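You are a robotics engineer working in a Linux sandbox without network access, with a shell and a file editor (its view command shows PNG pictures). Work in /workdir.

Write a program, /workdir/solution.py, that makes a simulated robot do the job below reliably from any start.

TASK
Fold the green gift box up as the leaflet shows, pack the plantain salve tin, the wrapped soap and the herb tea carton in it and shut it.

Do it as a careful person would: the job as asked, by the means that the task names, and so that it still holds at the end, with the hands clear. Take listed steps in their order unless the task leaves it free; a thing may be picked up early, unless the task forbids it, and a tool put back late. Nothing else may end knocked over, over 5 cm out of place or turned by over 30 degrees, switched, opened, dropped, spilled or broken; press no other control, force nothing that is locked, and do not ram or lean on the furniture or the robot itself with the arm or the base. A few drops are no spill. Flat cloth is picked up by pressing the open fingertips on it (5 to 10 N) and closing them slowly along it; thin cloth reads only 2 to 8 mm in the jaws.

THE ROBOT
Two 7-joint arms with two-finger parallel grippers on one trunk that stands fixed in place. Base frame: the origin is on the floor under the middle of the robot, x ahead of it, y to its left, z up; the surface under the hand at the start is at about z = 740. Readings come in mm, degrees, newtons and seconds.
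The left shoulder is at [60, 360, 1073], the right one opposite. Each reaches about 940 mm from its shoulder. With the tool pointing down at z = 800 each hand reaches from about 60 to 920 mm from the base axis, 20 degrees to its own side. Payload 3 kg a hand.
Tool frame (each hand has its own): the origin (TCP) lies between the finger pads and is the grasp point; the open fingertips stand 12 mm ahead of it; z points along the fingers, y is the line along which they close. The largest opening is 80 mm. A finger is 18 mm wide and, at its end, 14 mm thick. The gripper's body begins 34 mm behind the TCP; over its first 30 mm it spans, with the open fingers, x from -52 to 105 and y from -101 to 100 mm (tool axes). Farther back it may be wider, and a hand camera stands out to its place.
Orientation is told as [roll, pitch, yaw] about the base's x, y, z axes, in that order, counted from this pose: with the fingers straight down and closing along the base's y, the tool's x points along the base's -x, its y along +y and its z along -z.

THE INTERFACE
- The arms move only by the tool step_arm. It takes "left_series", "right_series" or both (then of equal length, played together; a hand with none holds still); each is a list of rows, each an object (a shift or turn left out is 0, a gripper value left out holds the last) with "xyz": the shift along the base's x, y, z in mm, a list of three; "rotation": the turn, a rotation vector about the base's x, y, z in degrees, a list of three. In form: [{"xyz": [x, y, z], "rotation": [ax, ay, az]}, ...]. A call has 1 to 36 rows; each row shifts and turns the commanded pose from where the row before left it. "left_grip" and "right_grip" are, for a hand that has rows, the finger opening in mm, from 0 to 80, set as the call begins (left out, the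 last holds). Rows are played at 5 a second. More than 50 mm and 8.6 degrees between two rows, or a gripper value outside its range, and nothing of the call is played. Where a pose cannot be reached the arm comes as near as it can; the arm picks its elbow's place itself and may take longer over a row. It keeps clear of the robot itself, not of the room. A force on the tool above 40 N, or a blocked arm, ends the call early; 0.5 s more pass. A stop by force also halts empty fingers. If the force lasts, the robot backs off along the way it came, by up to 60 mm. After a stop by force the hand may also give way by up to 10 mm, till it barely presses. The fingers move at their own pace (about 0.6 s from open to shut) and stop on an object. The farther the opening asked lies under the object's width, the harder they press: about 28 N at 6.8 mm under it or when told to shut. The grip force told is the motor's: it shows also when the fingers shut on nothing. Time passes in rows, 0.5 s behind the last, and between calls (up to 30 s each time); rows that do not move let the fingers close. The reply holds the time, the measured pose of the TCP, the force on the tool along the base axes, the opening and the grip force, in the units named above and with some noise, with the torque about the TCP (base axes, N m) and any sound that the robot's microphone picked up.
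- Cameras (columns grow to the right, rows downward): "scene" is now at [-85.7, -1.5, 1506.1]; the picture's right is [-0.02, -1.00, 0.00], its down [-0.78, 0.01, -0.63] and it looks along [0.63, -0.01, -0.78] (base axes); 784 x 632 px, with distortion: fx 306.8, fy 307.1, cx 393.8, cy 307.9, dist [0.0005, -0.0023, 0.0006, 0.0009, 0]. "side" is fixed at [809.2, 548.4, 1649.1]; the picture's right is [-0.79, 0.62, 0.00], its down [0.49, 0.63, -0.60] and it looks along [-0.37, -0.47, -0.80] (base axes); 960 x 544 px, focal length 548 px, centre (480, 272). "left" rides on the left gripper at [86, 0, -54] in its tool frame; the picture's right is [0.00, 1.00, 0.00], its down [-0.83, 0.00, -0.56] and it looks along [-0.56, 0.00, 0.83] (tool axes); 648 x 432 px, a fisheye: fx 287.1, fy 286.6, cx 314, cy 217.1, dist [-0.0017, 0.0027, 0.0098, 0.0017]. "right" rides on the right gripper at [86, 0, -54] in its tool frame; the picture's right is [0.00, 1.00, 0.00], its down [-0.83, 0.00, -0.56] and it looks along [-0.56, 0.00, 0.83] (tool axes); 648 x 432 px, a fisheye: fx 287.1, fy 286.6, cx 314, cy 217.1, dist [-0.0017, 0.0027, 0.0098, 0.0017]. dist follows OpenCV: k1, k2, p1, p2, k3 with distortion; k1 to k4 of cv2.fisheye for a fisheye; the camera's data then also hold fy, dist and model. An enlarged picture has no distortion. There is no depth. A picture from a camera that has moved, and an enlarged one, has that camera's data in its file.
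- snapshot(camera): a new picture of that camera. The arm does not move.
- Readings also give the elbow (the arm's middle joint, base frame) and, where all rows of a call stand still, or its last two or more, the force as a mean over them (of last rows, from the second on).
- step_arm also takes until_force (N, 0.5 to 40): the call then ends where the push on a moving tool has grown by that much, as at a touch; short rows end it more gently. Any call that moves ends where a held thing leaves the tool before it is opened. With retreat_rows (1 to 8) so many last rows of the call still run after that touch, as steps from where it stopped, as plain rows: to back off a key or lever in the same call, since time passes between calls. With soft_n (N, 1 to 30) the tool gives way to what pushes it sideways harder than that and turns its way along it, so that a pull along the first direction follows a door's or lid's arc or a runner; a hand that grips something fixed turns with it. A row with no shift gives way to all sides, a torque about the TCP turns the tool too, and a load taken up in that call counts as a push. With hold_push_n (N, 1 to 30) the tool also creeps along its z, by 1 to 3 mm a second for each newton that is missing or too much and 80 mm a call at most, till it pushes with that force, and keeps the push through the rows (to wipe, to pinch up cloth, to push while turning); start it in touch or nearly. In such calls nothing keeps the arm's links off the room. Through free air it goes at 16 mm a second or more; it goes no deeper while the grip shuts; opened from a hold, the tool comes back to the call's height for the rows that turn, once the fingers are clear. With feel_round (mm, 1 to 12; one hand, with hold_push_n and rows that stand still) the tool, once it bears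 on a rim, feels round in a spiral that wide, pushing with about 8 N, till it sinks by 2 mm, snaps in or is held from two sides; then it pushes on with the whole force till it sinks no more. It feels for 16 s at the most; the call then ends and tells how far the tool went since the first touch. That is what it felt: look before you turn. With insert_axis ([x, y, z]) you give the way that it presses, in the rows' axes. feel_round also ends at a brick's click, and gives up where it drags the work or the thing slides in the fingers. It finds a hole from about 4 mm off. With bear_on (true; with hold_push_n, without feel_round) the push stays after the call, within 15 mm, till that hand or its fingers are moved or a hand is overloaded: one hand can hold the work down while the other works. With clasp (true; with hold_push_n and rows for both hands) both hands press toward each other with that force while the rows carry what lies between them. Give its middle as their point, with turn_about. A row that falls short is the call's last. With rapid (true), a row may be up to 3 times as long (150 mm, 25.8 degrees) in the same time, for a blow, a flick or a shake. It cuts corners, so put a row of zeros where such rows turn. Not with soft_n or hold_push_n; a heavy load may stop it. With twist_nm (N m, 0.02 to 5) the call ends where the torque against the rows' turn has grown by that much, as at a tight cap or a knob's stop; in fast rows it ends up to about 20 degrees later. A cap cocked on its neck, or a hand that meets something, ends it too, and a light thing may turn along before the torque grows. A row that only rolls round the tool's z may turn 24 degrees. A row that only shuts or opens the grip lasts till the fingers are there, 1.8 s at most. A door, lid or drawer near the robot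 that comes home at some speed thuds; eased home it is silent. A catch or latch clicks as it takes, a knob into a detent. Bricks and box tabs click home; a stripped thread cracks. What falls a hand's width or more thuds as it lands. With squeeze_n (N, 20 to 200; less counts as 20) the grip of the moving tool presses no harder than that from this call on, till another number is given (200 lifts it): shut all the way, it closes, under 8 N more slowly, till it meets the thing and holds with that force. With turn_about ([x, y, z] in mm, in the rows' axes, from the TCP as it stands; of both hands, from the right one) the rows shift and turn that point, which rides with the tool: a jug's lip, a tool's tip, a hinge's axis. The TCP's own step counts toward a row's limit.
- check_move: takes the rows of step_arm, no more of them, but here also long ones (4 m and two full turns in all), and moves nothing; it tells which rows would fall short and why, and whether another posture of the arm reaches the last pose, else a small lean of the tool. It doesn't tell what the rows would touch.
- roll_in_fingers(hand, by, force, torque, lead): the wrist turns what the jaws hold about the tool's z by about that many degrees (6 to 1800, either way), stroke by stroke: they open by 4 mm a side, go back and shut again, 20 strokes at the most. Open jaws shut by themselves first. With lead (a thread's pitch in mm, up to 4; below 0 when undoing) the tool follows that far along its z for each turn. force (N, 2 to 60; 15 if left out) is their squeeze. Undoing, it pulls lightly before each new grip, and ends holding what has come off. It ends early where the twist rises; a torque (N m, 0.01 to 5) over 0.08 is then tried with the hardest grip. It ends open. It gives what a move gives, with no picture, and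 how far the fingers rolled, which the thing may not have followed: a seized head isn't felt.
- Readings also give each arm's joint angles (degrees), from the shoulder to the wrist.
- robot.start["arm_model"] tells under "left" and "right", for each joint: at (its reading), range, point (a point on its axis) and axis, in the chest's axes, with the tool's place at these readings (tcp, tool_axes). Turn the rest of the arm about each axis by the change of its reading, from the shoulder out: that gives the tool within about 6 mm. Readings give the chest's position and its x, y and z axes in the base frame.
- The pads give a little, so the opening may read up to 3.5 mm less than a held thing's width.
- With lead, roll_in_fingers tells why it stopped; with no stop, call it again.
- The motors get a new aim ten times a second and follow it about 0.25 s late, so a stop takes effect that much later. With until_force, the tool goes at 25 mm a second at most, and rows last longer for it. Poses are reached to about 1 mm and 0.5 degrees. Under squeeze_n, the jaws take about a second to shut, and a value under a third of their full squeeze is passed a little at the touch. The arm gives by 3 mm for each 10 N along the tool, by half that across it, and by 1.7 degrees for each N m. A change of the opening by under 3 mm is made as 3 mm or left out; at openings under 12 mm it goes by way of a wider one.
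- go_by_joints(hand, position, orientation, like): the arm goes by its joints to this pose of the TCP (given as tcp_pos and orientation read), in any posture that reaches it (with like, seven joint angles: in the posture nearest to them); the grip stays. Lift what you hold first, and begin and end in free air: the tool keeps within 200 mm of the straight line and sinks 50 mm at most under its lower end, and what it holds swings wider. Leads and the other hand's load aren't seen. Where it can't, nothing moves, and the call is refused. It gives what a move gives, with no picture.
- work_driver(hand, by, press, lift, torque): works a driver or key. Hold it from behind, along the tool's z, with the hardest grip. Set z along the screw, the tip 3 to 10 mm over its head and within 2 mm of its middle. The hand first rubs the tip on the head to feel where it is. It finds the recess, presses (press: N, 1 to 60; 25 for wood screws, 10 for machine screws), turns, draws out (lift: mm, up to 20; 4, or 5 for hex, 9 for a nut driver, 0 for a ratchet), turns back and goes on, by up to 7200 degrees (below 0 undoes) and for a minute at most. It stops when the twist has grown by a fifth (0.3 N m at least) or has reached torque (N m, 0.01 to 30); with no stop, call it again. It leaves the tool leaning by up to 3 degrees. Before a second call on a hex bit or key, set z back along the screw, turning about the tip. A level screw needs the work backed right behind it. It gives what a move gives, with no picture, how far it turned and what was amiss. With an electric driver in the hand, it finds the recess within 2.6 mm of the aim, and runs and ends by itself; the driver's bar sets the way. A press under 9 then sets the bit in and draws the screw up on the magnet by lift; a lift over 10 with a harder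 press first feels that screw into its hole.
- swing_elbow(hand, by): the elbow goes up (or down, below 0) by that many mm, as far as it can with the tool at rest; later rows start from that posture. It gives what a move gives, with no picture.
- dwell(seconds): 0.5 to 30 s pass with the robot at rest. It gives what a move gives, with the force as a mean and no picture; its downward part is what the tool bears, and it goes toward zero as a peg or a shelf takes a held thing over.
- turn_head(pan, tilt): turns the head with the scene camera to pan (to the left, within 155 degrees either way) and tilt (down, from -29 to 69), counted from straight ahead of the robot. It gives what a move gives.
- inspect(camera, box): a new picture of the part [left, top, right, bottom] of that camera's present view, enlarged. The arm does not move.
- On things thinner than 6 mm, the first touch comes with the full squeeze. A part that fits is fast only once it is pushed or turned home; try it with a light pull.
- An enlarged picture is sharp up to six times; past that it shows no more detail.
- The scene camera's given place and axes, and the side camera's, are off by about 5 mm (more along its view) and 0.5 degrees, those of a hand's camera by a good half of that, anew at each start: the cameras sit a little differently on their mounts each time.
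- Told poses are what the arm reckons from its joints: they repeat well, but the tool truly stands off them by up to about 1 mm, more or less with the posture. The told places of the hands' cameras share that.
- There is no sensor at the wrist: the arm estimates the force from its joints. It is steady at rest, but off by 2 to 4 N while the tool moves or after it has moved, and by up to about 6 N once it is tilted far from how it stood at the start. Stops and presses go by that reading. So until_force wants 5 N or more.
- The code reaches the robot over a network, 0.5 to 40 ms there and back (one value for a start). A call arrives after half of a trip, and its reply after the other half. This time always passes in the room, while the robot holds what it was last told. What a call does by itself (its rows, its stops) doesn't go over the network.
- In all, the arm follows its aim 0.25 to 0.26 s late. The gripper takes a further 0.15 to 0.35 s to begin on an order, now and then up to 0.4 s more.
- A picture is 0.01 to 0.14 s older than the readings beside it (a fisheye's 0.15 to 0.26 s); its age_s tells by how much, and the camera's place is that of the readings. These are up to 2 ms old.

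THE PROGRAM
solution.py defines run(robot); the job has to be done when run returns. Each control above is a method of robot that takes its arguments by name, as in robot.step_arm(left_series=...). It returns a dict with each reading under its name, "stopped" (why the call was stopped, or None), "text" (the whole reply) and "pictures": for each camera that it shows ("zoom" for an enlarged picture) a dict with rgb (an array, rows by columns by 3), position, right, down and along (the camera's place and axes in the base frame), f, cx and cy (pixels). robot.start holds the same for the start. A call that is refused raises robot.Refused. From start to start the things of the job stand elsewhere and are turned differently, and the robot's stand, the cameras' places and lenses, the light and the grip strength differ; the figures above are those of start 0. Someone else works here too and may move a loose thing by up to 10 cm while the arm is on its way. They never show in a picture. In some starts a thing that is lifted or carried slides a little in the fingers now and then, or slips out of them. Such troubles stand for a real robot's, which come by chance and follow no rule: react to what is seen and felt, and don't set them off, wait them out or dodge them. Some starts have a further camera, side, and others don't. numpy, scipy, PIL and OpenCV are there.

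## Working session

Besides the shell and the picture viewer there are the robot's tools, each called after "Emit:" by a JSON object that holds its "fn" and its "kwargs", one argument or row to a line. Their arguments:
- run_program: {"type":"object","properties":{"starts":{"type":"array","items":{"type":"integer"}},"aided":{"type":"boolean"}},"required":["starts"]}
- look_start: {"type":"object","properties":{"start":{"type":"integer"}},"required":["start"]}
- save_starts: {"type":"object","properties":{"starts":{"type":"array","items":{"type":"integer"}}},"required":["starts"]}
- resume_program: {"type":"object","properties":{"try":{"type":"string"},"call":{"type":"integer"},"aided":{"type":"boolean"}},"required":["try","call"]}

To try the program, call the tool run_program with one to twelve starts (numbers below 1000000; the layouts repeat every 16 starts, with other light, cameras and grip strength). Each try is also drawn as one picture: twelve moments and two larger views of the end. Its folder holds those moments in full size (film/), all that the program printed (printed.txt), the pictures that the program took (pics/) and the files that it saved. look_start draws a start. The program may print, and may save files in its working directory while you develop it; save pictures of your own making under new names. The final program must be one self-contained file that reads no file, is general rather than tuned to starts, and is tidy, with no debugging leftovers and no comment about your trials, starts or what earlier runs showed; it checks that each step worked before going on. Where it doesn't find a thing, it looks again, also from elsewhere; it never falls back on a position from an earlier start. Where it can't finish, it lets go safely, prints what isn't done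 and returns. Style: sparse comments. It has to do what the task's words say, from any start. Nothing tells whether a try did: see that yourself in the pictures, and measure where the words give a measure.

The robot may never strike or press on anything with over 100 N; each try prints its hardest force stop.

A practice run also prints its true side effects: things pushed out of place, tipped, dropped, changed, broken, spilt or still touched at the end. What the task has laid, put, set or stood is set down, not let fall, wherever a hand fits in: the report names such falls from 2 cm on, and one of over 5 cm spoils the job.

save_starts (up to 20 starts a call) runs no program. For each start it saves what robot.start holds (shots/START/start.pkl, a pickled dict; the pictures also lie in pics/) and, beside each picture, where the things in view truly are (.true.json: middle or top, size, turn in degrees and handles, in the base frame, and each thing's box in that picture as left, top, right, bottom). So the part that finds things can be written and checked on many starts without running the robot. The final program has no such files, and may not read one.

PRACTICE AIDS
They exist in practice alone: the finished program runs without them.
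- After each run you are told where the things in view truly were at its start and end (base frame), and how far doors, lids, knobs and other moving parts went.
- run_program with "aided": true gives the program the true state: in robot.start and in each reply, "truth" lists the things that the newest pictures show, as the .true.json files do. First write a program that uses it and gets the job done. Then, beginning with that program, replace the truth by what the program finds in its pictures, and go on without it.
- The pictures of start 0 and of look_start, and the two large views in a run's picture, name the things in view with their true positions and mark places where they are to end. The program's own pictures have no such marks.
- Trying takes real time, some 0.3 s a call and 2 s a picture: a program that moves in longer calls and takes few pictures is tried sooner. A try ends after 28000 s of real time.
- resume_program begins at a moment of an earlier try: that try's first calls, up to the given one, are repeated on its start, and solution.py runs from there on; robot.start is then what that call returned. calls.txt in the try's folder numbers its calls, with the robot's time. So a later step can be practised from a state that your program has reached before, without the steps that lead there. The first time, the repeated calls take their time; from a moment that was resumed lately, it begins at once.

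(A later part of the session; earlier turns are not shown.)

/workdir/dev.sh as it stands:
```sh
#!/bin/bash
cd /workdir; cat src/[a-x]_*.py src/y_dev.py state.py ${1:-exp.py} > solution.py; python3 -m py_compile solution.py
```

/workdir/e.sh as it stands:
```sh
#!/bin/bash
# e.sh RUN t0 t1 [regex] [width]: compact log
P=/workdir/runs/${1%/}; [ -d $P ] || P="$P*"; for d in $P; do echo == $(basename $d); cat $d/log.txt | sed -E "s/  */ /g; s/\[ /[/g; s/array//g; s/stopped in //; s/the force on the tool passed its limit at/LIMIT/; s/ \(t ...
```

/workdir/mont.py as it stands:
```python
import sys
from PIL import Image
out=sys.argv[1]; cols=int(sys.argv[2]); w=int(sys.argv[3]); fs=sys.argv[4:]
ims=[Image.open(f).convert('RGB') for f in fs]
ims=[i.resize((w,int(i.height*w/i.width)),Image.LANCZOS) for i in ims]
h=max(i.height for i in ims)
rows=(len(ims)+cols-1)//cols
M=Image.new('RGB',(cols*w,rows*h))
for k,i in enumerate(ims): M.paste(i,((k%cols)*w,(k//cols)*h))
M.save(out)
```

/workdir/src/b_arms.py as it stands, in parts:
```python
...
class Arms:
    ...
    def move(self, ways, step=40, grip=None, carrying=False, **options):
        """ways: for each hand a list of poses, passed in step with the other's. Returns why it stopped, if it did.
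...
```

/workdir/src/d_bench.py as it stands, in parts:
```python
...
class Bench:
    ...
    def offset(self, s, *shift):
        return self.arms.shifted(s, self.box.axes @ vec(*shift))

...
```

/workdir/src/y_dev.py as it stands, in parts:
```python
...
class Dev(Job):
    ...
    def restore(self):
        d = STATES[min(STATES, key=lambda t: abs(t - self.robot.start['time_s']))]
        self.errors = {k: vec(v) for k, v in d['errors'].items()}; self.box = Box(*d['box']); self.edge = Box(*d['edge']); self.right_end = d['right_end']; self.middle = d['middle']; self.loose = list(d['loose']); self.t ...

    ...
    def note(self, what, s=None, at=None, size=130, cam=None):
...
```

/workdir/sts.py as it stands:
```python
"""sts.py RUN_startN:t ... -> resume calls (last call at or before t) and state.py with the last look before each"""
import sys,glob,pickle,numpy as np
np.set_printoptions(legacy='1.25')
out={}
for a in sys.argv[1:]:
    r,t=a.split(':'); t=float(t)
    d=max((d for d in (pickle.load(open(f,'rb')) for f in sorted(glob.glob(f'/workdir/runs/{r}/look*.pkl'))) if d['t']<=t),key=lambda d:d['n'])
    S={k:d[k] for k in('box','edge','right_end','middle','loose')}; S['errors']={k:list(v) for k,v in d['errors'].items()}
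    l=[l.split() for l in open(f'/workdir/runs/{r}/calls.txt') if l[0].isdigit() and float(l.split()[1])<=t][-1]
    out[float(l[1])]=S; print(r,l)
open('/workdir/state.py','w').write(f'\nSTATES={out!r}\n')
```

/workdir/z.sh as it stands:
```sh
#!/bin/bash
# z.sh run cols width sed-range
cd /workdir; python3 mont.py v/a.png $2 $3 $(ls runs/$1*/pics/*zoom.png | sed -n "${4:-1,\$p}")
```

```bash
cd /workdir && ./e.sh 077_start13 0 2000 . 260; ls runs/077_start13 runs/077_start13/film runs/077_start13/pics
```

```text
== 077_start13
[12] edge 231.5 -89.5 end 498.0 {'left': ([-0.8, 1.1, 0.6, 0.4, 0.1, -0. ]), 'right': ([-1.6, -2.8, -6.3, -0.2, 0.2, -0.2]), 'scene': ([0.1, 2.2, 7.3, 0.2, -0.2, 0.1])}:
[18.7] #7 Box(504.8,-92.2,308.3) sh0.95 [-0.2 -0.2 0.3] front=-1/0 feL=1/-0 feR=1/-0
 #12 left soap 0.90 [739. 154.] [2. -4.] 0 0
 #13 left soap 0.85 [737.7 154.7] [0.7 -3.3] 0 0
[31] held soap: l p[-54. 336.3 8.5] e[-0.4 -0.3 -0.5] F[-0.2 0.8 0.2] g43.5
[43.6] #14 Box(504.8,-92.2,308.3) sh0.95 [-0.2 -0.2 0.3] front=-1/0 feL=1/-0 feR=1/-0
 #19 right carton 0.82 [428.8 -300.9] [4.8 0.1] -2 0
[54] held carton: r p[114.2 -191.6 9. ] e[0.2 -0. -0. ] F[0.8 1.3 0.4] g40.1
[65.3] #20 Box(504.8,-92.2,308.3) sh0.95 [-0.2 -0.2 0.3] front=-1/0 feL=1/-0 feR=1/-0
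 #25 left tin 0.75 [570.8 214.3] [-2.2 -0.7] 0 0
[75] held tin: l p[-199.5 241.9 9.2] e[0.3 0.3 0.2] F[-0.4 1.6 0.9] g52.2
[85.8] #26 Box(504.8,-92.2,308.3) sh0.95 [-0.2 -0.2 0.3] front=-1/0 feL=1/-0 feR=1/-0
[99.3] ! ['slide_blank:728'] row 32 (left hand): LIMIT 48 N (the reading
[100] slid: r p[-124.3 -161.1 0.8] e[-0.1 0.8 0.8] F[-2.8 -0.3 4.8] g0.0
[108.4] #30 Box(311.5,-3.5,262.4) sh0.96 [0.5 -0.5 0.4] front=-0 feL=-1 feR=1
[116.3] ! ['slide_blank:728'] row 6 (right hand): LIMIT 51 N (the reading
[117] slid: r p[92.5 53.1 3.6] e[-0.9 -2.5 3.6] F[0.7 -12.4 17.9] g0.0
[123.9] #34 Box(308.3,6.3,263.5) sh0.84 [0.3 -0.7 0.5] front=-13 feL=0 feR=-1
[131.3] ! ['slide_blank:728'] row 4 (right hand): LIMIT 62 N (the reading
[132] slid: r p[103.7 54.6 3.5] e[-0.4 -2.2 3.5] F[1. -9.1 14.7] g0.0
[137.3] ! ['rest:631'] heard: thud
front_wall: the box is out of sight
the box is out of sight ['fold:1223', 'crease:1193', 'stroke:1189', 'look:677', 'fit_box:469', 'fit_edges:460', '__init__:411']
[150] fail: l p[-411.2 125.5 240. ] e[-0.5 -0.3 0. ] F[-0.1 -0.4 1.6] g25.1 q[-6 -15 1 148 0 47 -6]
[150] fail: r p[383.9 216.6 240.2] e[-0.1 -0.3 0.2] F[-1.7 -0.8 0. ] g25.1 q[-5 -15 0 148 0 47 -5]
runs/077_start13:
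calls.txt
film
film.png
log.txt
look007.pkl
look014.pkl
look020.pkl
look026.pkl
look030.pkl
look034.pkl
pics
printed.txt
solution.py

runs/077_start13/film:
00_0s.png
01_12s.png
02_22s.png
03_35s.png
04_46s.png
05_62s.png
06_81s.png
07_91s.png
08_106s.png
09_122s.png
10_137s.png
11_150s.png

runs/077_start13/pics:
000_left.json
000_left.png
000_right.json
000_right.png
000_scene.json
000_scene.png
000_side.json
000_side.png
005_scene.json
005_scene.png
006_zoom.json
006_zoom.png
007_zoom.json
007_zoom.png
009_zoom.json
009_zoom.png
010_zoom.json
010_zoom.png
013_zoom.json
013_zoom.png
014_zoom.json
014_zoom.png
015_zoom.json
015_zoom.png
020_zoom.json
020_zoom.png
021_zoom.json
021_zoom.png
022_zoom.json
022_zoom.png
023_zoom.json
023_zoom.png
024_zoom.json
024_zoom.png
028_zoom.json
028_zoom.png
030_zoom.json
030_zoom.png
046_zoom.json
046_zoom.png
047_zoom.json
047_zoom.png
048_zoom.json
048_zoom.png
049_zoom.json
049_zoom.png
050_zoom.json
050_zoom.png
054_zoom.json
054_zoom.png
069_zoom.json
069_zoom.png
070_zoom.json
070_zoom.png
071_zoom.json
071_zoom.png
072_zoom.json
072_zoom.png
073_zoom.json
073_zoom.png
077_zoom.json
077_zoom.png
093_zoom.json
093_zoom.png
094_zoom.json
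094_zoom.png
095_zoom.json
095_zoom.png
096_zoom.json
096_zoom.png
108_zoom.json
108_zoom.png
109_zoom.json
109_zoom.png
110_zoom.json
110_zoom.png
111_zoom.json
111_zoom.png
122_zoom.json
122_zoom.png
123_zoom.json
123_zoom.png
124_zoom.json
124_zoom.png
125_zoom.json
125_zoom.png
136_zoom.json
136_zoom.png
145_zoom.json
145_zoom.png
```

```bash
cd /workdir && P=runs/077_start13/pics; python3 mont.py v/a.png 3 620 $P/000_scene.png $P/013_zoom.png $P/014_zoom.png $P/108_zoom.png $P/122_zoom.png runs/077_start13/film/09_122s.png; grep -h edge runs/077_*/log.txt runs/067_*/log.txt | cut -c1-50
```

```text
[12] edge 378.6 -88.5 end 387.0 {'left': array([ 0
[13] edge 441.1 -86.0 end 393.0 {'left': array([ 4
[12] edge 231.5 -89.5 end 498.0 {'left': array([-0
the box is out of sight ['fold:1223', 'crease:1193
[12] edge 352.6 -94.5 end 522.0 {'left': array([ 0
[12] edge 423.6 -89.0 end 489.0 {'left': array([ 4
[12] edge 447.4 -94.5 end 447.0 {'left': array([ 2
[12] edge 428.3 -92.0 end 465.0 {'left': array([ 6
[13] edge 454.3 -86.5 end 336.0 {'left': array([ 5
[14] edge 344.0 -89.5 end 432.0 {'left': array([ 1
[14] edge 358.4 -94.0 end 507.0 {'left': array([ 1
[12] edge 335.6 -93.5 end 516.0 {'left': array([ 0
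[14] edge 350.3 -87.5 end 336.0 {'left': array([ 1
[12] edge 358.3 -96.5 end 543.0 {'left': array([ 1
[14] edge 346.3 -86.0 end 447.0 {'left': array([ 3
```

View /workdir/v/a.png

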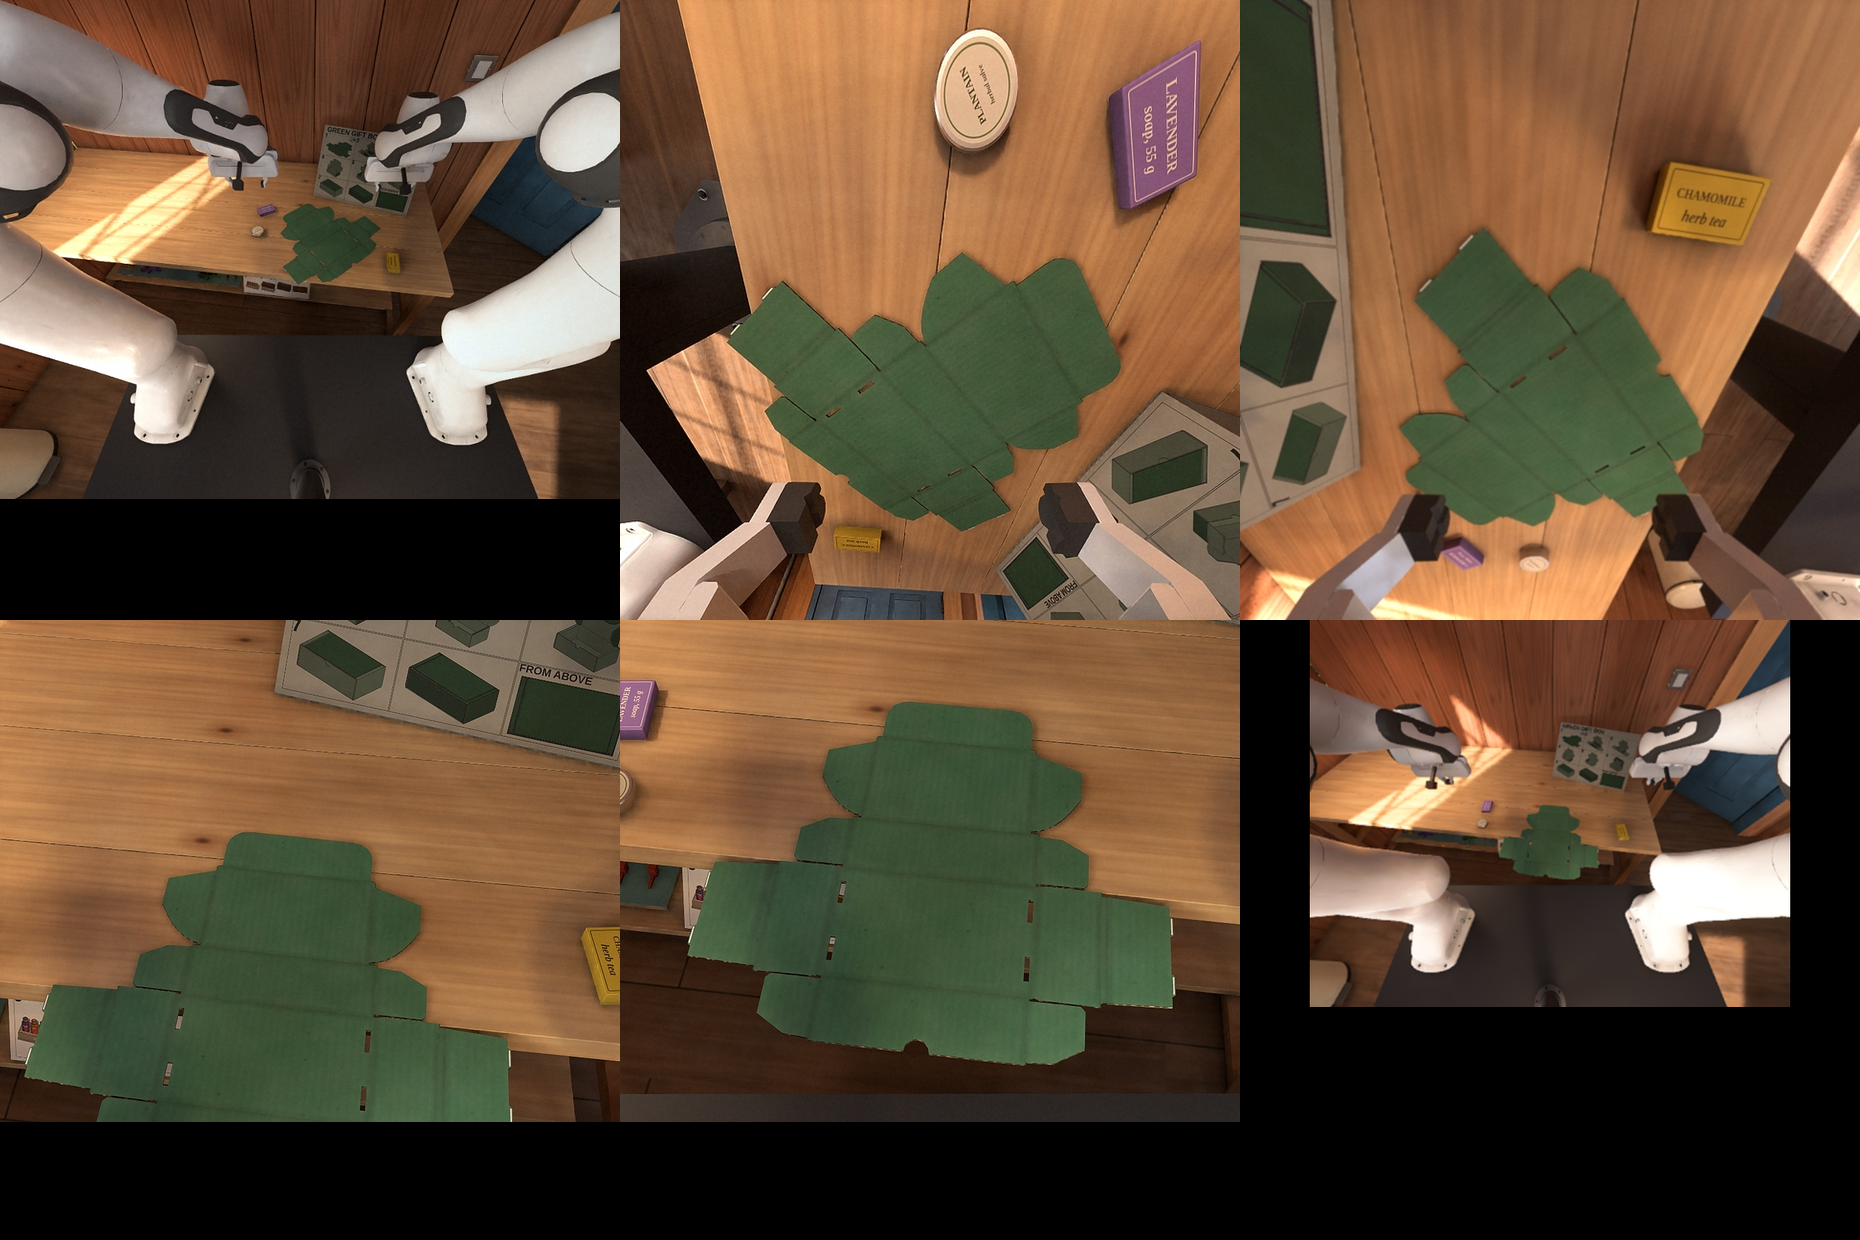

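```bash
cd /workdir && for s in 6 7; do grep -n inspect runs/077_start$s/calls.txt | tail -7; ls runs/077_start$s/pics/*zoom.png | tail -7; done; P=runs/077_start6/pics; python3 mont.py v/a.png 3 640 $(ls $P/*zoom.png | tail -7 | sed -n '1,5p') $(ls runs/077_start7/pics/*zoom.png | tail -4 | head -1)
```

```text
504:504 857.8 s inspect
512:512 870.2 s inspect
535:535 912.2 s inspect
553:553 942.0 s inspect
555:555 947.0 s inspect
583:583 1001.6 s inspect
585:585 1006.5 s inspect
runs/077_start6/pics/556_zoom.png
runs/077_start6/pics/565_zoom.png
runs/077_start6/pics/588_zoom.png
runs/077_start6/pics/607_zoom.png
runs/077_start6/pics/609_zoom.png
runs/077_start6/pics/638_zoom.png
runs/077_start6/pics/640_zoom.png
499:499 839.9 s inspect
502:502 850.7 s inspect
510:510 862.9 s inspect
520:520 885.9 s inspect
522:522 888.7 s inspect
530:530 908.0 s inspect
532:532 913.0 s inspect
runs/077_start7/pics/550_zoom.png
runs/077_start7/pics/553_zoom.png
runs/077_start7/pics/561_zoom.png
runs/077_start7/pics/572_zoom.png
runs/077_start7/pics/574_zoom.png
runs/077_start7/pics/582_zoom.png
runs/077_start7/pics/584_zoom.png
```

View /workdir/v/a.png

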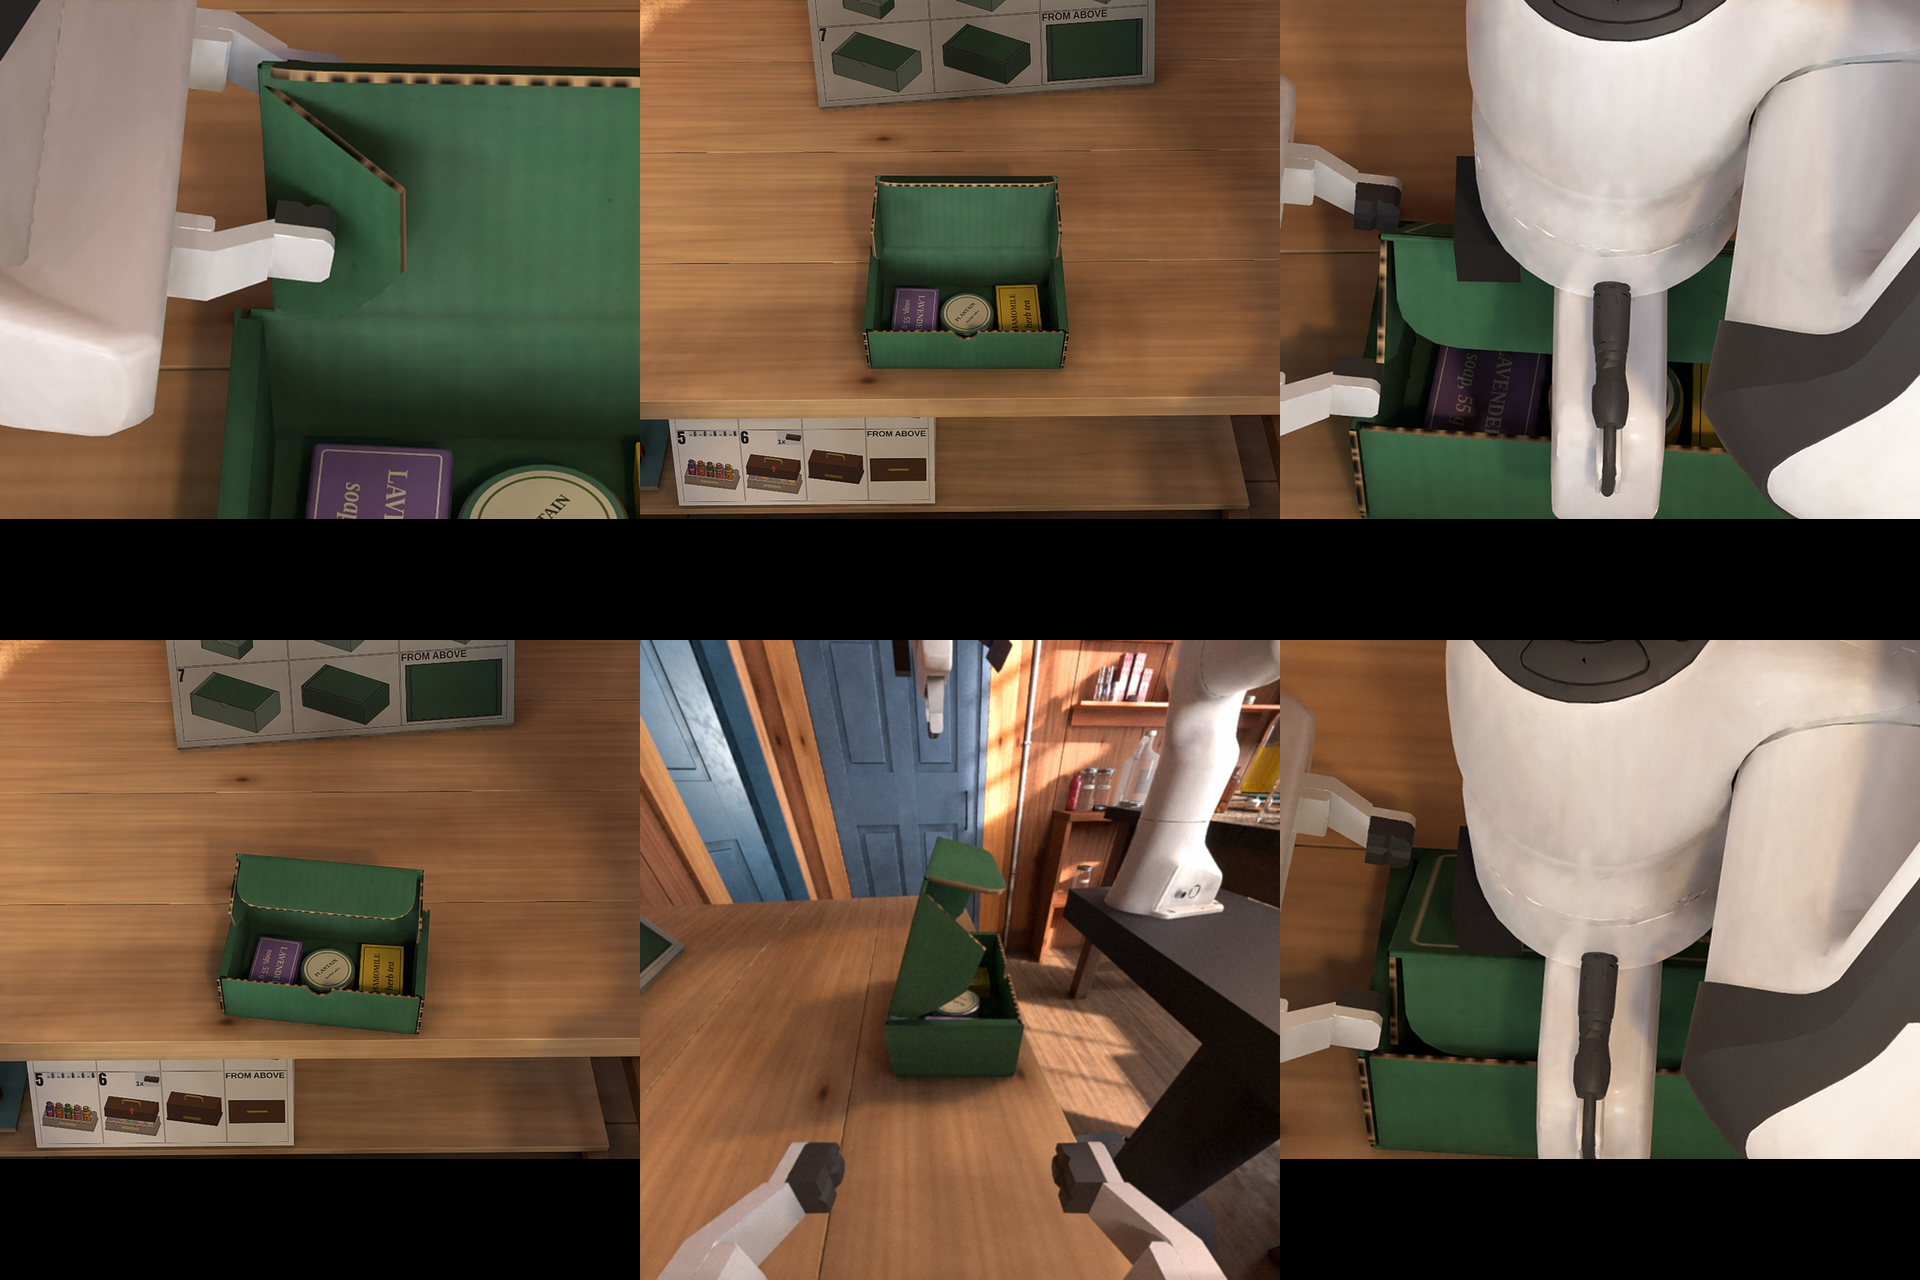

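```bash
cd /workdir && sed -n '512,526p' runs/077_start6/calls.txt; python3 sts.py 077_start6:893.8 077_start8:892.7; cat > exp.py <<'E'

def main(j,A):
    j.restore(); j.peeking=True
    j.note('stuck', 1, (-85,0,70), 70, 'left')
    j.note('stuck', -1, (-85,-10,65), 45, 'scene')
    A.move({1:[j.offset(1,0,-6,-6)]},1,until_force=14)
    j.note('stuck', 1, (-85,0,70), 70, 'left')
    j.note('stuck', -1, (-85,-10,65), 45, 'scene')
E
./dev.sh exp.py
```

```text
512 870.2 s inspect
513 875.0 s step_arm
514 876.5 s step_arm
515 878.9 s step_arm
516 880.0 s step_arm
517 880.8 s step_arm
518 883.1 s step_arm
519 883.8 s step_arm
520 887.6 s step_arm
521 893.7 s step_arm
522 894.8 s dwell
523 895.9 s step_arm
524 898.2 s step_arm
525 899.3 s dwell
526 900.4 s step_arm
077_start6 ['521', '893.7', 's', 'step_arm']
077_start8 ['519', '892.6', 's', 'step_arm']
```

Emit:
{"fn": "resume_program", "kwargs": {
  "try": "077_start8",
  "call": 519,
  "aided": true
}}

```text
start 8: the program ran to its end; ended at 896 s after 10 calls; force stops 1, the hardest at 40 N; side effects: gift lid is still touched; gift flap is still touched; gift left dust is still touched; gift left roll is still touched; picture: runs/078_start8/film.png
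truly, at the start (base frame, mm): green gift box middle [576.0, -23.0, 741.0], turned -99.0 degrees; plantain salve tin middle [526.0, 216.0, 749.0], turned -160.0 degrees; green gift box inside top [580.0, -24.0, 743.0], turned -99.0 degrees; wrapped soap middle [716.0, 296.0, 749.0], turned -158.0 degrees; herb tea carton middle [737.0, -326.0, 749.0], turned 3.0 degrees; green gift box right inner wall middle [546.0, -206.0, 741.0], turned to 0.0 degrees (shut 90.0, open 0.0); green gift box right wall top middle [551.0, -175.0, 741.0], turned to 0.0 degrees (shut 90.0, open 0.0); green gift box right back ear middle [636.0, -147.0, 741.0], turned to 0.0 degrees (shut 90.0, open 0.0); green gift box right outer wall middle [556.0, -143.0, 741.0], turned to -0.0 degrees (shut 90.0, open 0.0); green gift box right lid wing middle [718.0, -151.0, 741.0], turned to 0.0 degrees (shut 90.0, open 0.0); green gift box left inner wall middle [606.0, 160.0, 741.0], turned to 0.0 degrees (shut 90.0, open 0.0); green gift box right front ear middle [479.0, -121.0, 741.0], turned to -0.0 degrees (shut 90.0, open 0.0); green gift box left wall top middle [601.0, 129.0, 741.0], turned to 0.0 degrees (shut 90.0, open 0.0); green gift box back wall middle [656.0, -36.0, 741.0], turned to -0.0 degrees (shut 90.0, open 0.0); green gift box left front ear middle [516.0, 101.0, 741.0], turned to -0.0 degrees (shut 90.0, open 0.0); green gift box left outer wall middle [596.0, 97.0, 741.0], turned to -0.0 degrees (shut 90.0, open 0.0)
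truly, at the end (base frame, mm): green gift box middle [511.0, -2.0, 742.0], turned -94.0 degrees; plantain salve tin middle [511.0, -1.0, 752.0], turned -161.0 degrees; green gift box inside top [515.0, -3.0, 743.0], turned -94.0 degrees; wrapped soap middle [512.0, 51.0, 752.0], turned 174.0 degrees; herb tea carton middle [507.0, -54.0, 753.0], turned -1.0 degrees; green gift box tuck flap middle [481.0, 0.0, 844.0], turned to 116.0 degrees (shut 90.0, open 0.0); green gift box left wall top middle [517.0, 88.0, 798.0], turned to 95.0 degrees (shut 90.0, open 0.0); green gift box left lid wing middle [516.0, 80.0, 819.0], turned to 87.7 degrees (shut 90.0, open 0.0); green gift box lid middle [525.0, -3.0, 833.0], turned to 45.4 degrees (shut 90.0, open 0.0); green gift box left outer wall middle [517.0, 91.0, 770.0], turned to 89.6 degrees (shut 90.0, open 0.0); green gift box left inner wall middle [516.0, 84.0, 770.0], turned to 85.4 degrees (shut 90.0, open 0.0); green gift box left back ear middle [546.0, 86.0, 768.0], turned to 89.5 degrees (shut 90.0, open 0.0); green gift box left front ear middle [487.0, 89.0, 769.0], turned to 89.5 degrees (shut 90.0, open 0.0); green gift box front wall middle [458.0, 1.0, 770.0], turned to 90.1 degrees (shut 90.0, open 0.0); green gift box right lid wing middle [505.0, -83.0, 819.0], turned to 92.3 degrees (shut 90.0, open 0.0); green gift box right wall top middle [505.0, -92.0, 798.0], turned to 94.5 degrees (shut 90.0, open 0.0)
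truly, parts that move: green gift box right inner wall turns from 90 (shut) to 0 (open) degrees: 0 at the start, 0 to 113.9 on the way, 85.3 at the end; green gift box right wall top turns from 90 (shut) to 0 (open) degrees: 0 at the start, 0 to 95 on the way, 94.5 at the end; green gift box right back ear turns from 90 (shut) to 0 (open) degrees: 0 at the start, -16.6 to 136.2 on the way, 89.4 at the end; green gift box right outer wall turns from 90 (shut) to 0 (open) degrees: -0 at the start, -0 to 90.5 on the way, 89.6 at the end; green gift box right lid wing turns from 90 (shut) to 0 (open) degrees: 0 at the start, 0 to 155.7 on the way, 92.3 at the end; green gift box left inner wall turns from 90 (shut) to 0 (open) degrees: 0 at the start, 0 to 106.6 on the way, 85.4 at the end; green gift box right front ear turns from 90 (shut) to 0 (open) degrees: -0 at the start, -13.2 to 131.9 on the way, 89.5 at the end; green gift box left wall top turns from 90 (shut) to 0 (open) degrees: 0 at the start, -0.1 to 99.5 on the way, 95 at the end
```

```bash
cd /workdir && ./e.sh 078; ./z.sh 078 2 900
```

```text
== 078_start8
[893] stuck: r p[-0.1 -17.7 99.2] e[0. 0. 0.] F[-1.1 -1.3 1.8] g40.3 tuck=118 topL=95 wingL=88 lid=45 outerL=90 innerL=85 beL=90 feL=90 front=90 wingR=92 topR=95 box[0.4 -1.6 1. ] yaw-0.4 ti
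[893] stuck: l p[-85.3 1.1 68.1] e[0. 0. 0.] F[-1.1 -2. 3.2] g78.1 box[0.4 -1.6 1. ] yaw-0.4 tilt0
[896] stuck: r p[-0.2 -20. 97.7] e[-0.1 3.8 4.4] F[2.1 8.4 11.6] g42.0 tuck=116 box[0.5 -2.6 2. ] yaw-1.4 tilt0
[896] stuck: l p[-85.3 0.7 67.8] e[0. -0.4 -0.2] F[-0.7 -3.1 3.4] g78.3 box[0.5 -2.6 2. ] yaw-1.4 tilt0
```

View /workdir/v/a.png

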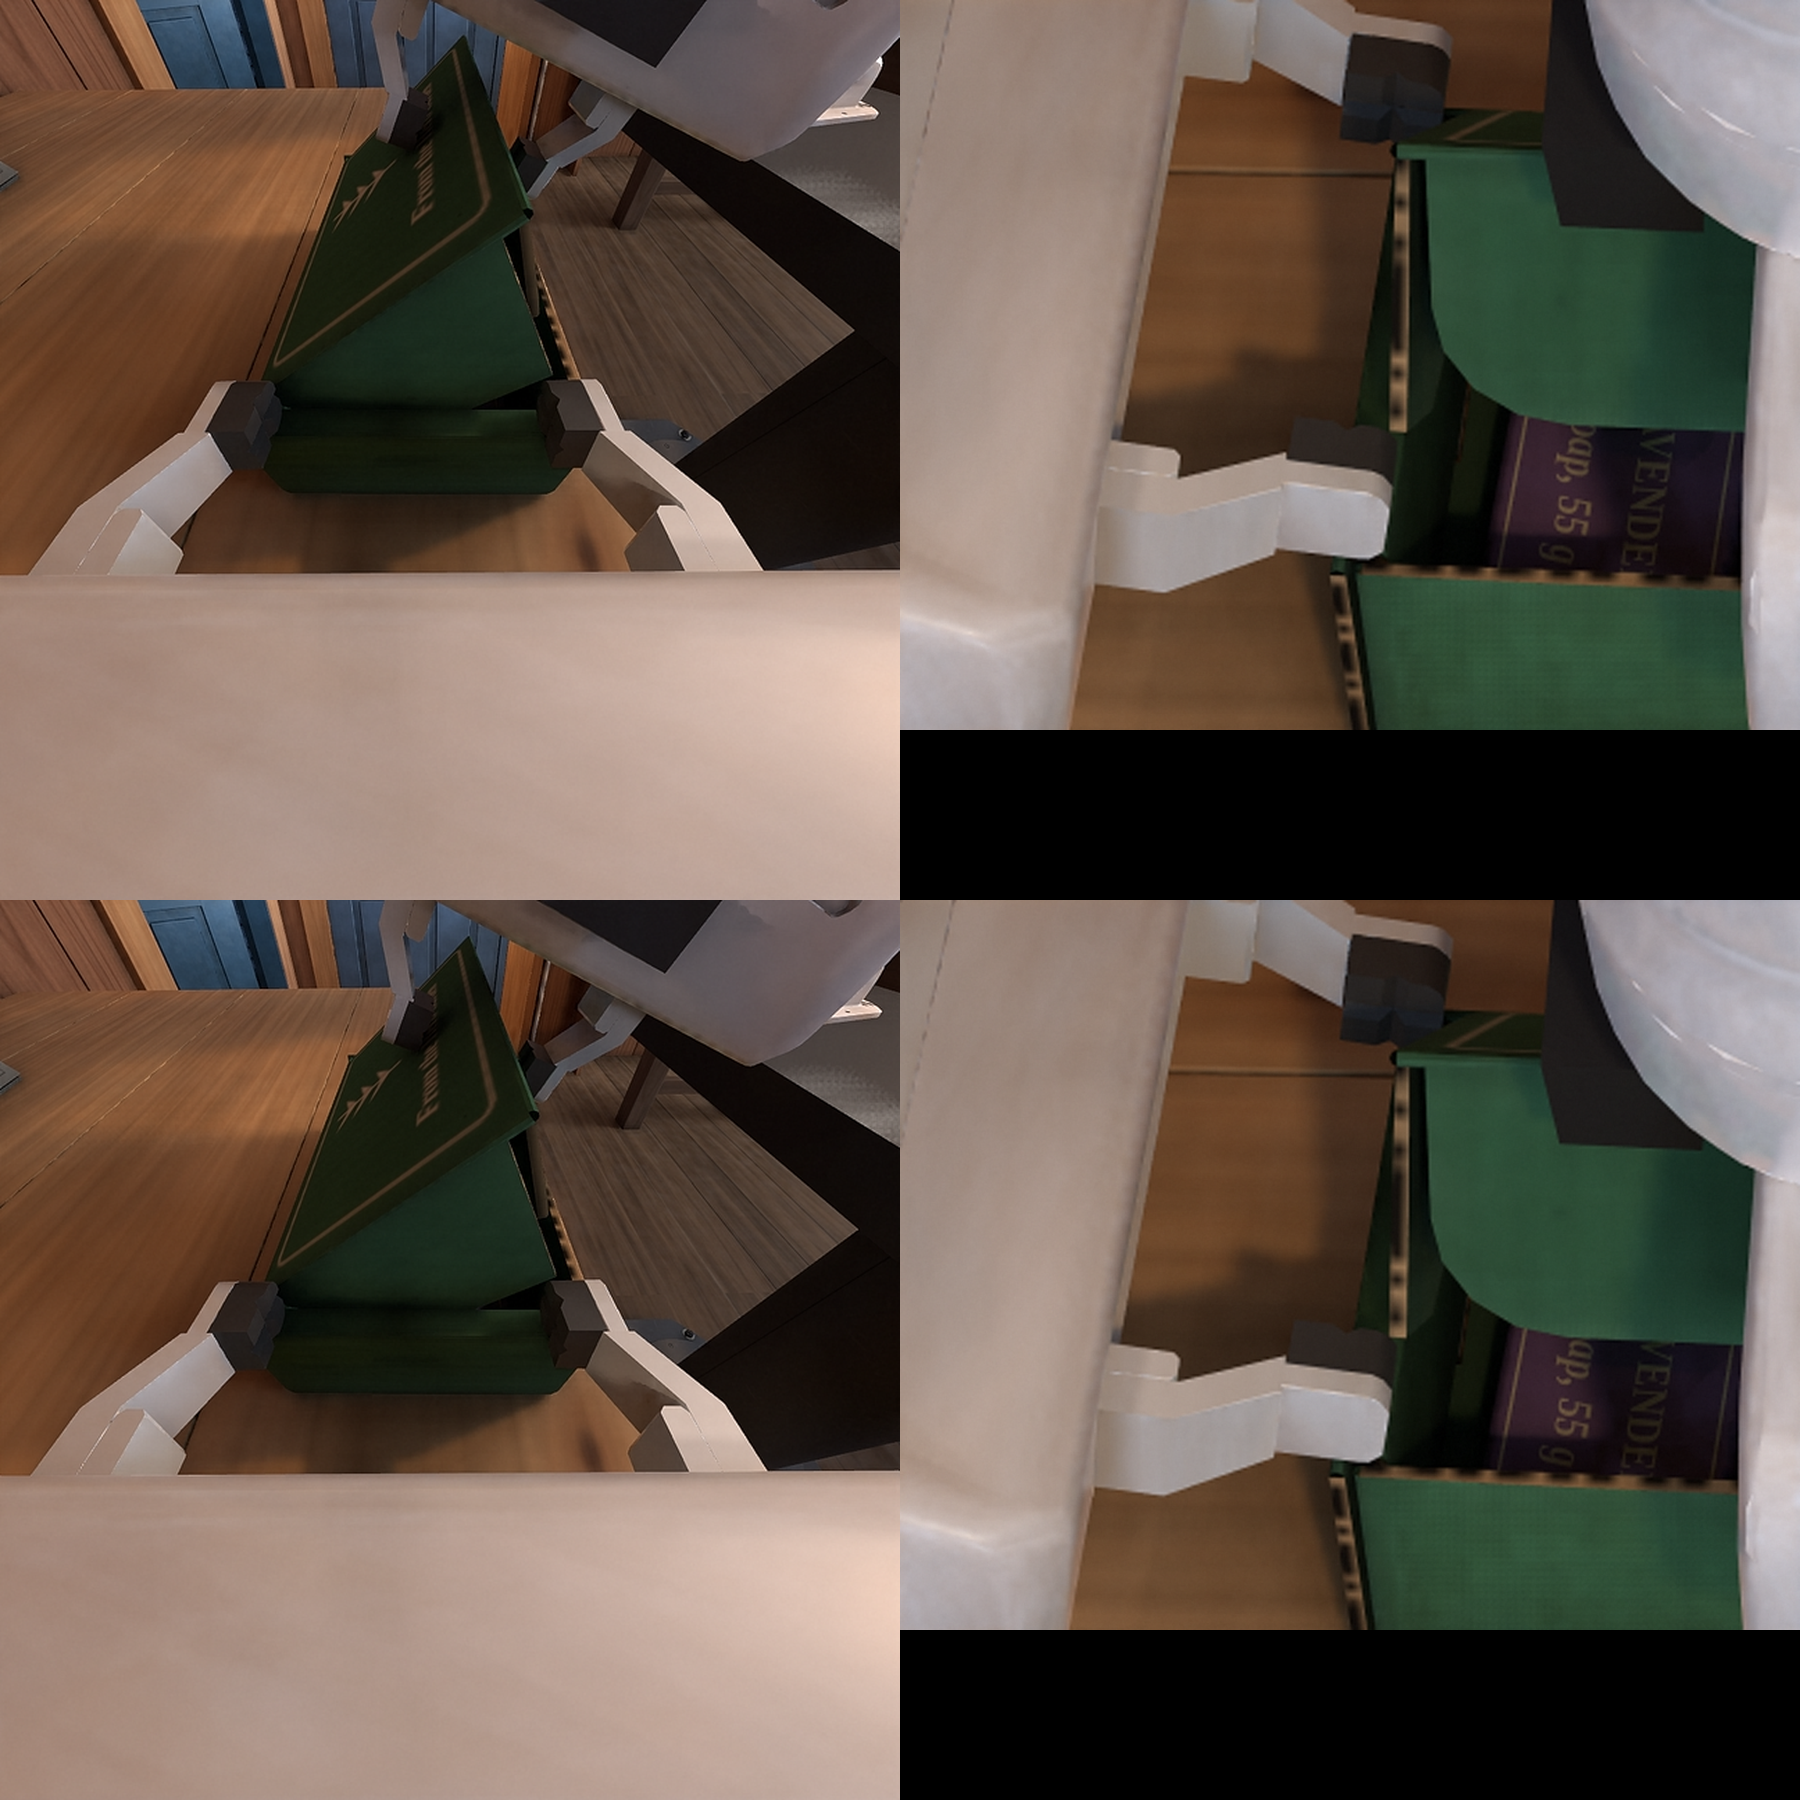

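```bash
cd /workdir && for d in runs/067_start* runs/077_start*; do echo -n "$(basename $d): "; grep -E "wing held|wing[LR]=[0-9]+/" $d/log.txt | grep -vE "lid=(9|8|2|3|4)[0-9]" | sed -E 's/.*wing held: (.) p\[([^]]*)\].* g[0-9.]+ (.*) box.*/H\1(\3)/; s/.*Box.*\] (.*)/\1/; s/(inner|top)[LR]=[0-9\/]+ ?//g' | tr '\n' '|' | cut -c1-330; echo; done; grep -h "# in" runs/067_start*/log.txt runs/077_start*/log.txt | grep "tin\[" | sed -E 's/  +/ /g; s/\[ /[/g' | uniq | head -30
```

```text
067_start0: Hr(wingR=149 lid=1)|lid=3 wingR=89/88|lid=6 tuck=50 wingR=89/88|Hl(wingL=150 wingR=91 lid=1 tuck=54)|lid=5 tuck=49 wingL=89/88 wingR=89/88 |lid=130 tuck=90 wingL=89/88 wingR=89/89 |

067_start1: Hr(wingR=148 lid=3)|lid=4 wingR=88/87|lid=7 tuck=50 wingR=88/87|Hl(wingL=151 wingR=91 lid=2 tuck=53)|lid=6 tuck=50 wingL=90/89 wingR=88/88 |

067_start11: Hr(wingR=155 feL=95 beL=98 lid=-0)|lid=2 beL=90/84 outerL=90/46 wingR=90/92|lid=5 tuck=51 feL=90/85 beL=90/84 outerL=90/42 wingR=91/92|Hl(wingL=146 lid=2 beL=84 tuck=54)|lid=3 tuck=50 feL=90/85 beL=90/83 wingL=90/89 outerL=90/40 wingR=91/92 |lid=10 tuck=168 feL=90/85 beL=90/86 wingL=89/89 outerL=90/48 wingR=91/92|lid=4 tuck=170 

067_start2: Hr(wingR=154 lid=0)|lid=1/3 wingR=91/91 |lid=6/6 tuck=51/53 wingR=91/91 |Hl(wingL=152 lid=0 tuck=53)|lid=3/3 tuck=50/53 wingL=91/90 wingR=91/91 |

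067_start4: Hr(wingR=147 lid=1)|lid=3 wingR=87/87 |lid=7 tuck=51 wingR=87/87 |Hl(wingL=150 lid=1 tuck=53)|lid=5 tuck=50 wingL=91/89 wingR=88/87 |

067_start5: Hr(wingR=146 lid=1)|lid=3 wingR=87/86|lid=5 tuck=36 wingR=87/86|Hl(wingL=151 wingR=91 lid=2 tuck=48)|lid=3 tuck=38 wingL=92/89 wingR=86/86 |lid=127 tuck=63 wingL=132/89 wingR=78 |lid=128 tuck=64 wingL=132/89 wingR=78 |lid=123 tuck=68 wingL=133/89 wingR=78 |

077_start10: Hr(wingR=147 lid=2)|lid=3 wingR=87/86|lid=7 tuck=44 wingR=87/86|Hl(wingL=149 lid=2 tuck=46)|lid=3 tuck=49 wingL=88/88 wingR=87/86 |

077_start12: Hr(wingR=151 lid=2)|lid=3 wingR=90/89|lid=6 tuck=50 wingR=90/89|Hl(wingL=149 wingR=91 lid=2 tuck=53)|lid=5 tuck=49 wingL=89/88 wingR=90/89 |

077_start13: 
077_start14: Hr(wingR=147 lid=1)|lid=4 wingR=88/87|lid=7 tuck=50 wingR=88/87|Hl(wingL=146 wingR=92 lid=2 tuck=54)|lid=5 tuck=50 wingL=87/86 wingR=88/87 |

077_start6: Hr(wingR=147 lid=0)|lid=3 wingR=87/86|lid=6 tuck=49 wingR=87/86|Hl(wingL=147 wingR=93 lid=1 tuck=51)|lid=4 tuck=48 wingL=87/86 wingR=87/87 |

077_start7: Hr(wingR=150 lid=1)|lid=3 wingR=89/89|lid=6 tuck=51 wingR=89/89|Hl(wingL=148 wingR=92 lid=2 tuck=54)|lid=4 tuck=51 wingL=88/88 wingR=89/89 |

077_start8: Hr(wingR=156 lid=-4)|lid=-3 wingR=92/92|lid=2 tuck=51 wingR=92/92|Hl(wingL=148 lid=-4 tuck=54)|lid=-3 tuck=48 wingL=88/88 wingR=92/92 |

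077_start9: Hr(wingR=143)|lid=4/6 wingR=84/84|lid=7/7 tuck=51/53 wingR=84/84|Hl(wingL=150 wingR=91 lid=2 tuck=53)|lid=5/6 tuck=51/53 wingL=90/89 wingR=84/84 |

 # in soap[-53 -1 12]-2/0 tin[-1 0 12]0/0 carton[54 -3 12]3/0
 # in soap[-53 -3 12]-2/0 tin[-1 1 12]-0/0 carton[52 -2 12]3/0
 # in soap[-52 -1 12]0/0 tin[-3 0 12]0/0 carton[53 -2 12]3/0
 # in soap[-53 -1 12]-2/0 tin[0 1 12]0/0 carton[52 -4 12]2/0
 # in soap[-53 -1 12]-3/0 tin[-2 0 12]0/0 carton[51 -3 12]2/0
 # in soap[-54 0 12]-3/0 tin[-3 0 12]-0/0 carton[53 -2 12]2/0
 # in soap[-54 -1 12]-3/0 tin[-4 0 12]0/0 carton[52 -2 12]2/0
 # in soap[-54 -2 12]-3/0 tin[-3 1 12]0/0 carton[52 -1 12]3/0
 # in soap[-51 -2 12]-3/0 tin[0 0 12]0/0 carton[53 -2 12]2/0
 # in soap[-51 -2 12]-2/0 tin[1 0 12]-0/0 carton[52 -3 12]2/0
 # in soap[-53 -2 12]-2/0 tin[-3 1 12]-0/0 carton[52 -1 12]3/0
 # in soap[-53 -2 12]-3/0 tin[-1 0 12]0/0 carton[52 -1 12]3/0
 # in soap[-55 -1 12]-3/0 tin[-2 2 12]0/0 carton[54 -1 12]2/0
```

```bash
cd /workdir
cat t3.py | head -30; cat ed.py; ls -d runs/*/ | wc -l; grep -l "edge " runs/*/log.txt | wc -l; grep -l "\] edge " runs/*/log.txt | tr '\n' ' '; cat runs/077_start13/pics/013_zoom.json
```

```text
import sys,glob,time,os
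from vlib import *
from multiprocessing import Pool
exec(open('src/y_dev.py').read().split('FULL=')[0].split('np.set_print')[1].split('\n',1)[1])
def one(f):
    d=pickle.load(open(f,'rb')); z=sorted(glob.glob(os.path.dirname(f)+'/pics/*zoom.png'))[d['n']]
    v=View(load(z),d['errors']['scene']); prior=Box(*d['prior']); t=time.process_time()
    try: b=fit_box(v,[prior.but(g) for g in (*d['guesses'],{})],d['loose'])
    except Trouble as e: return f+str(e)
    true={NAMES[n[15:]]:x['now'] for n,x in d['truth'].items() if 'now' in x}; old=Box(*d['box']); g=d['truth'].get('green gift box')
    return f"{f[5:-4]} {time.process_time()-t:.1f}s sh{Edges(b,v,2.5).share:.2f} "+(str(vec(b.x-g['centre'][0],b.y-g['centre'][1],wrap(b.yaw-g['yaw']))) if g else '')+' '.join(f"{short(n)}={b.folds[n]:.0f}({old.folds[n]:.0f})/{true.get(n,np.nan):.0f}" for n in d['loose'] if abs(b.folds[n]-true.get(n,old.folds[n]))>3.5 or abs(b.folds[n]-old.folds[n])>3.5)
if __name__=='__main__':
    fs=sorted(sum((glob.glob(f'runs/{a}*/look*.pkl') for a in sys.argv[1:]),[]))
    for r in Pool(6).map(one,fs):
        if '=' in r: print(r)
def sub(p,*pairs):
    p='/workdir/src/'+p; t=open(p).read()
    for a,b in zip(pairs[::2],pairs[1::2]):
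        if isinstance(a,tuple): i=t.index(a[0]); k=t.index(a[1],i) if a[1] else len(t); t=t[:i]+b+t[k:]; continue
        assert t.count(a)==1,(p,a,t.count(a)); t=t.replace(a,b)
    open(p,'w').write(t)
100
26
runs/049_start11/log.txt runs/049_start3/log.txt runs/051_start11/log.txt runs/051_start2/log.txt runs/058_start11/log.txt runs/058_start12/log.txt runs/058_start2/log.txt runs/058_start3/log.txt runs/061_start11/log.txt runs/061_start12/log.txt runs/061_start2/log.txt runs/061_start3/log.txt runs/067_start0/log.txt runs/067_start1/log.txt runs/067_start11/log.txt runs/067_start2/log.txt runs/067_start4/log.txt runs/067_start5/log.txt runs/077_start10/log.txt runs/077_start12/log.txt runs/077_start13/log.txt runs/077_start14/log.txt runs/077_start6/log.txt runs/077_start7/log.txt runs/077_start8/log.txt runs/077_start9/log.txt {"position": [543.4, 153.8, 1016.6], "right": [1.0, 0.0016, -0.0033], "down": [0.0032, -0.8258, 0.564], "along": [-0.0019, -0.564, -0.8258], "f": 294.0, "cx": 321.4, "cy": 427.7, "age_s": 0.161}
```

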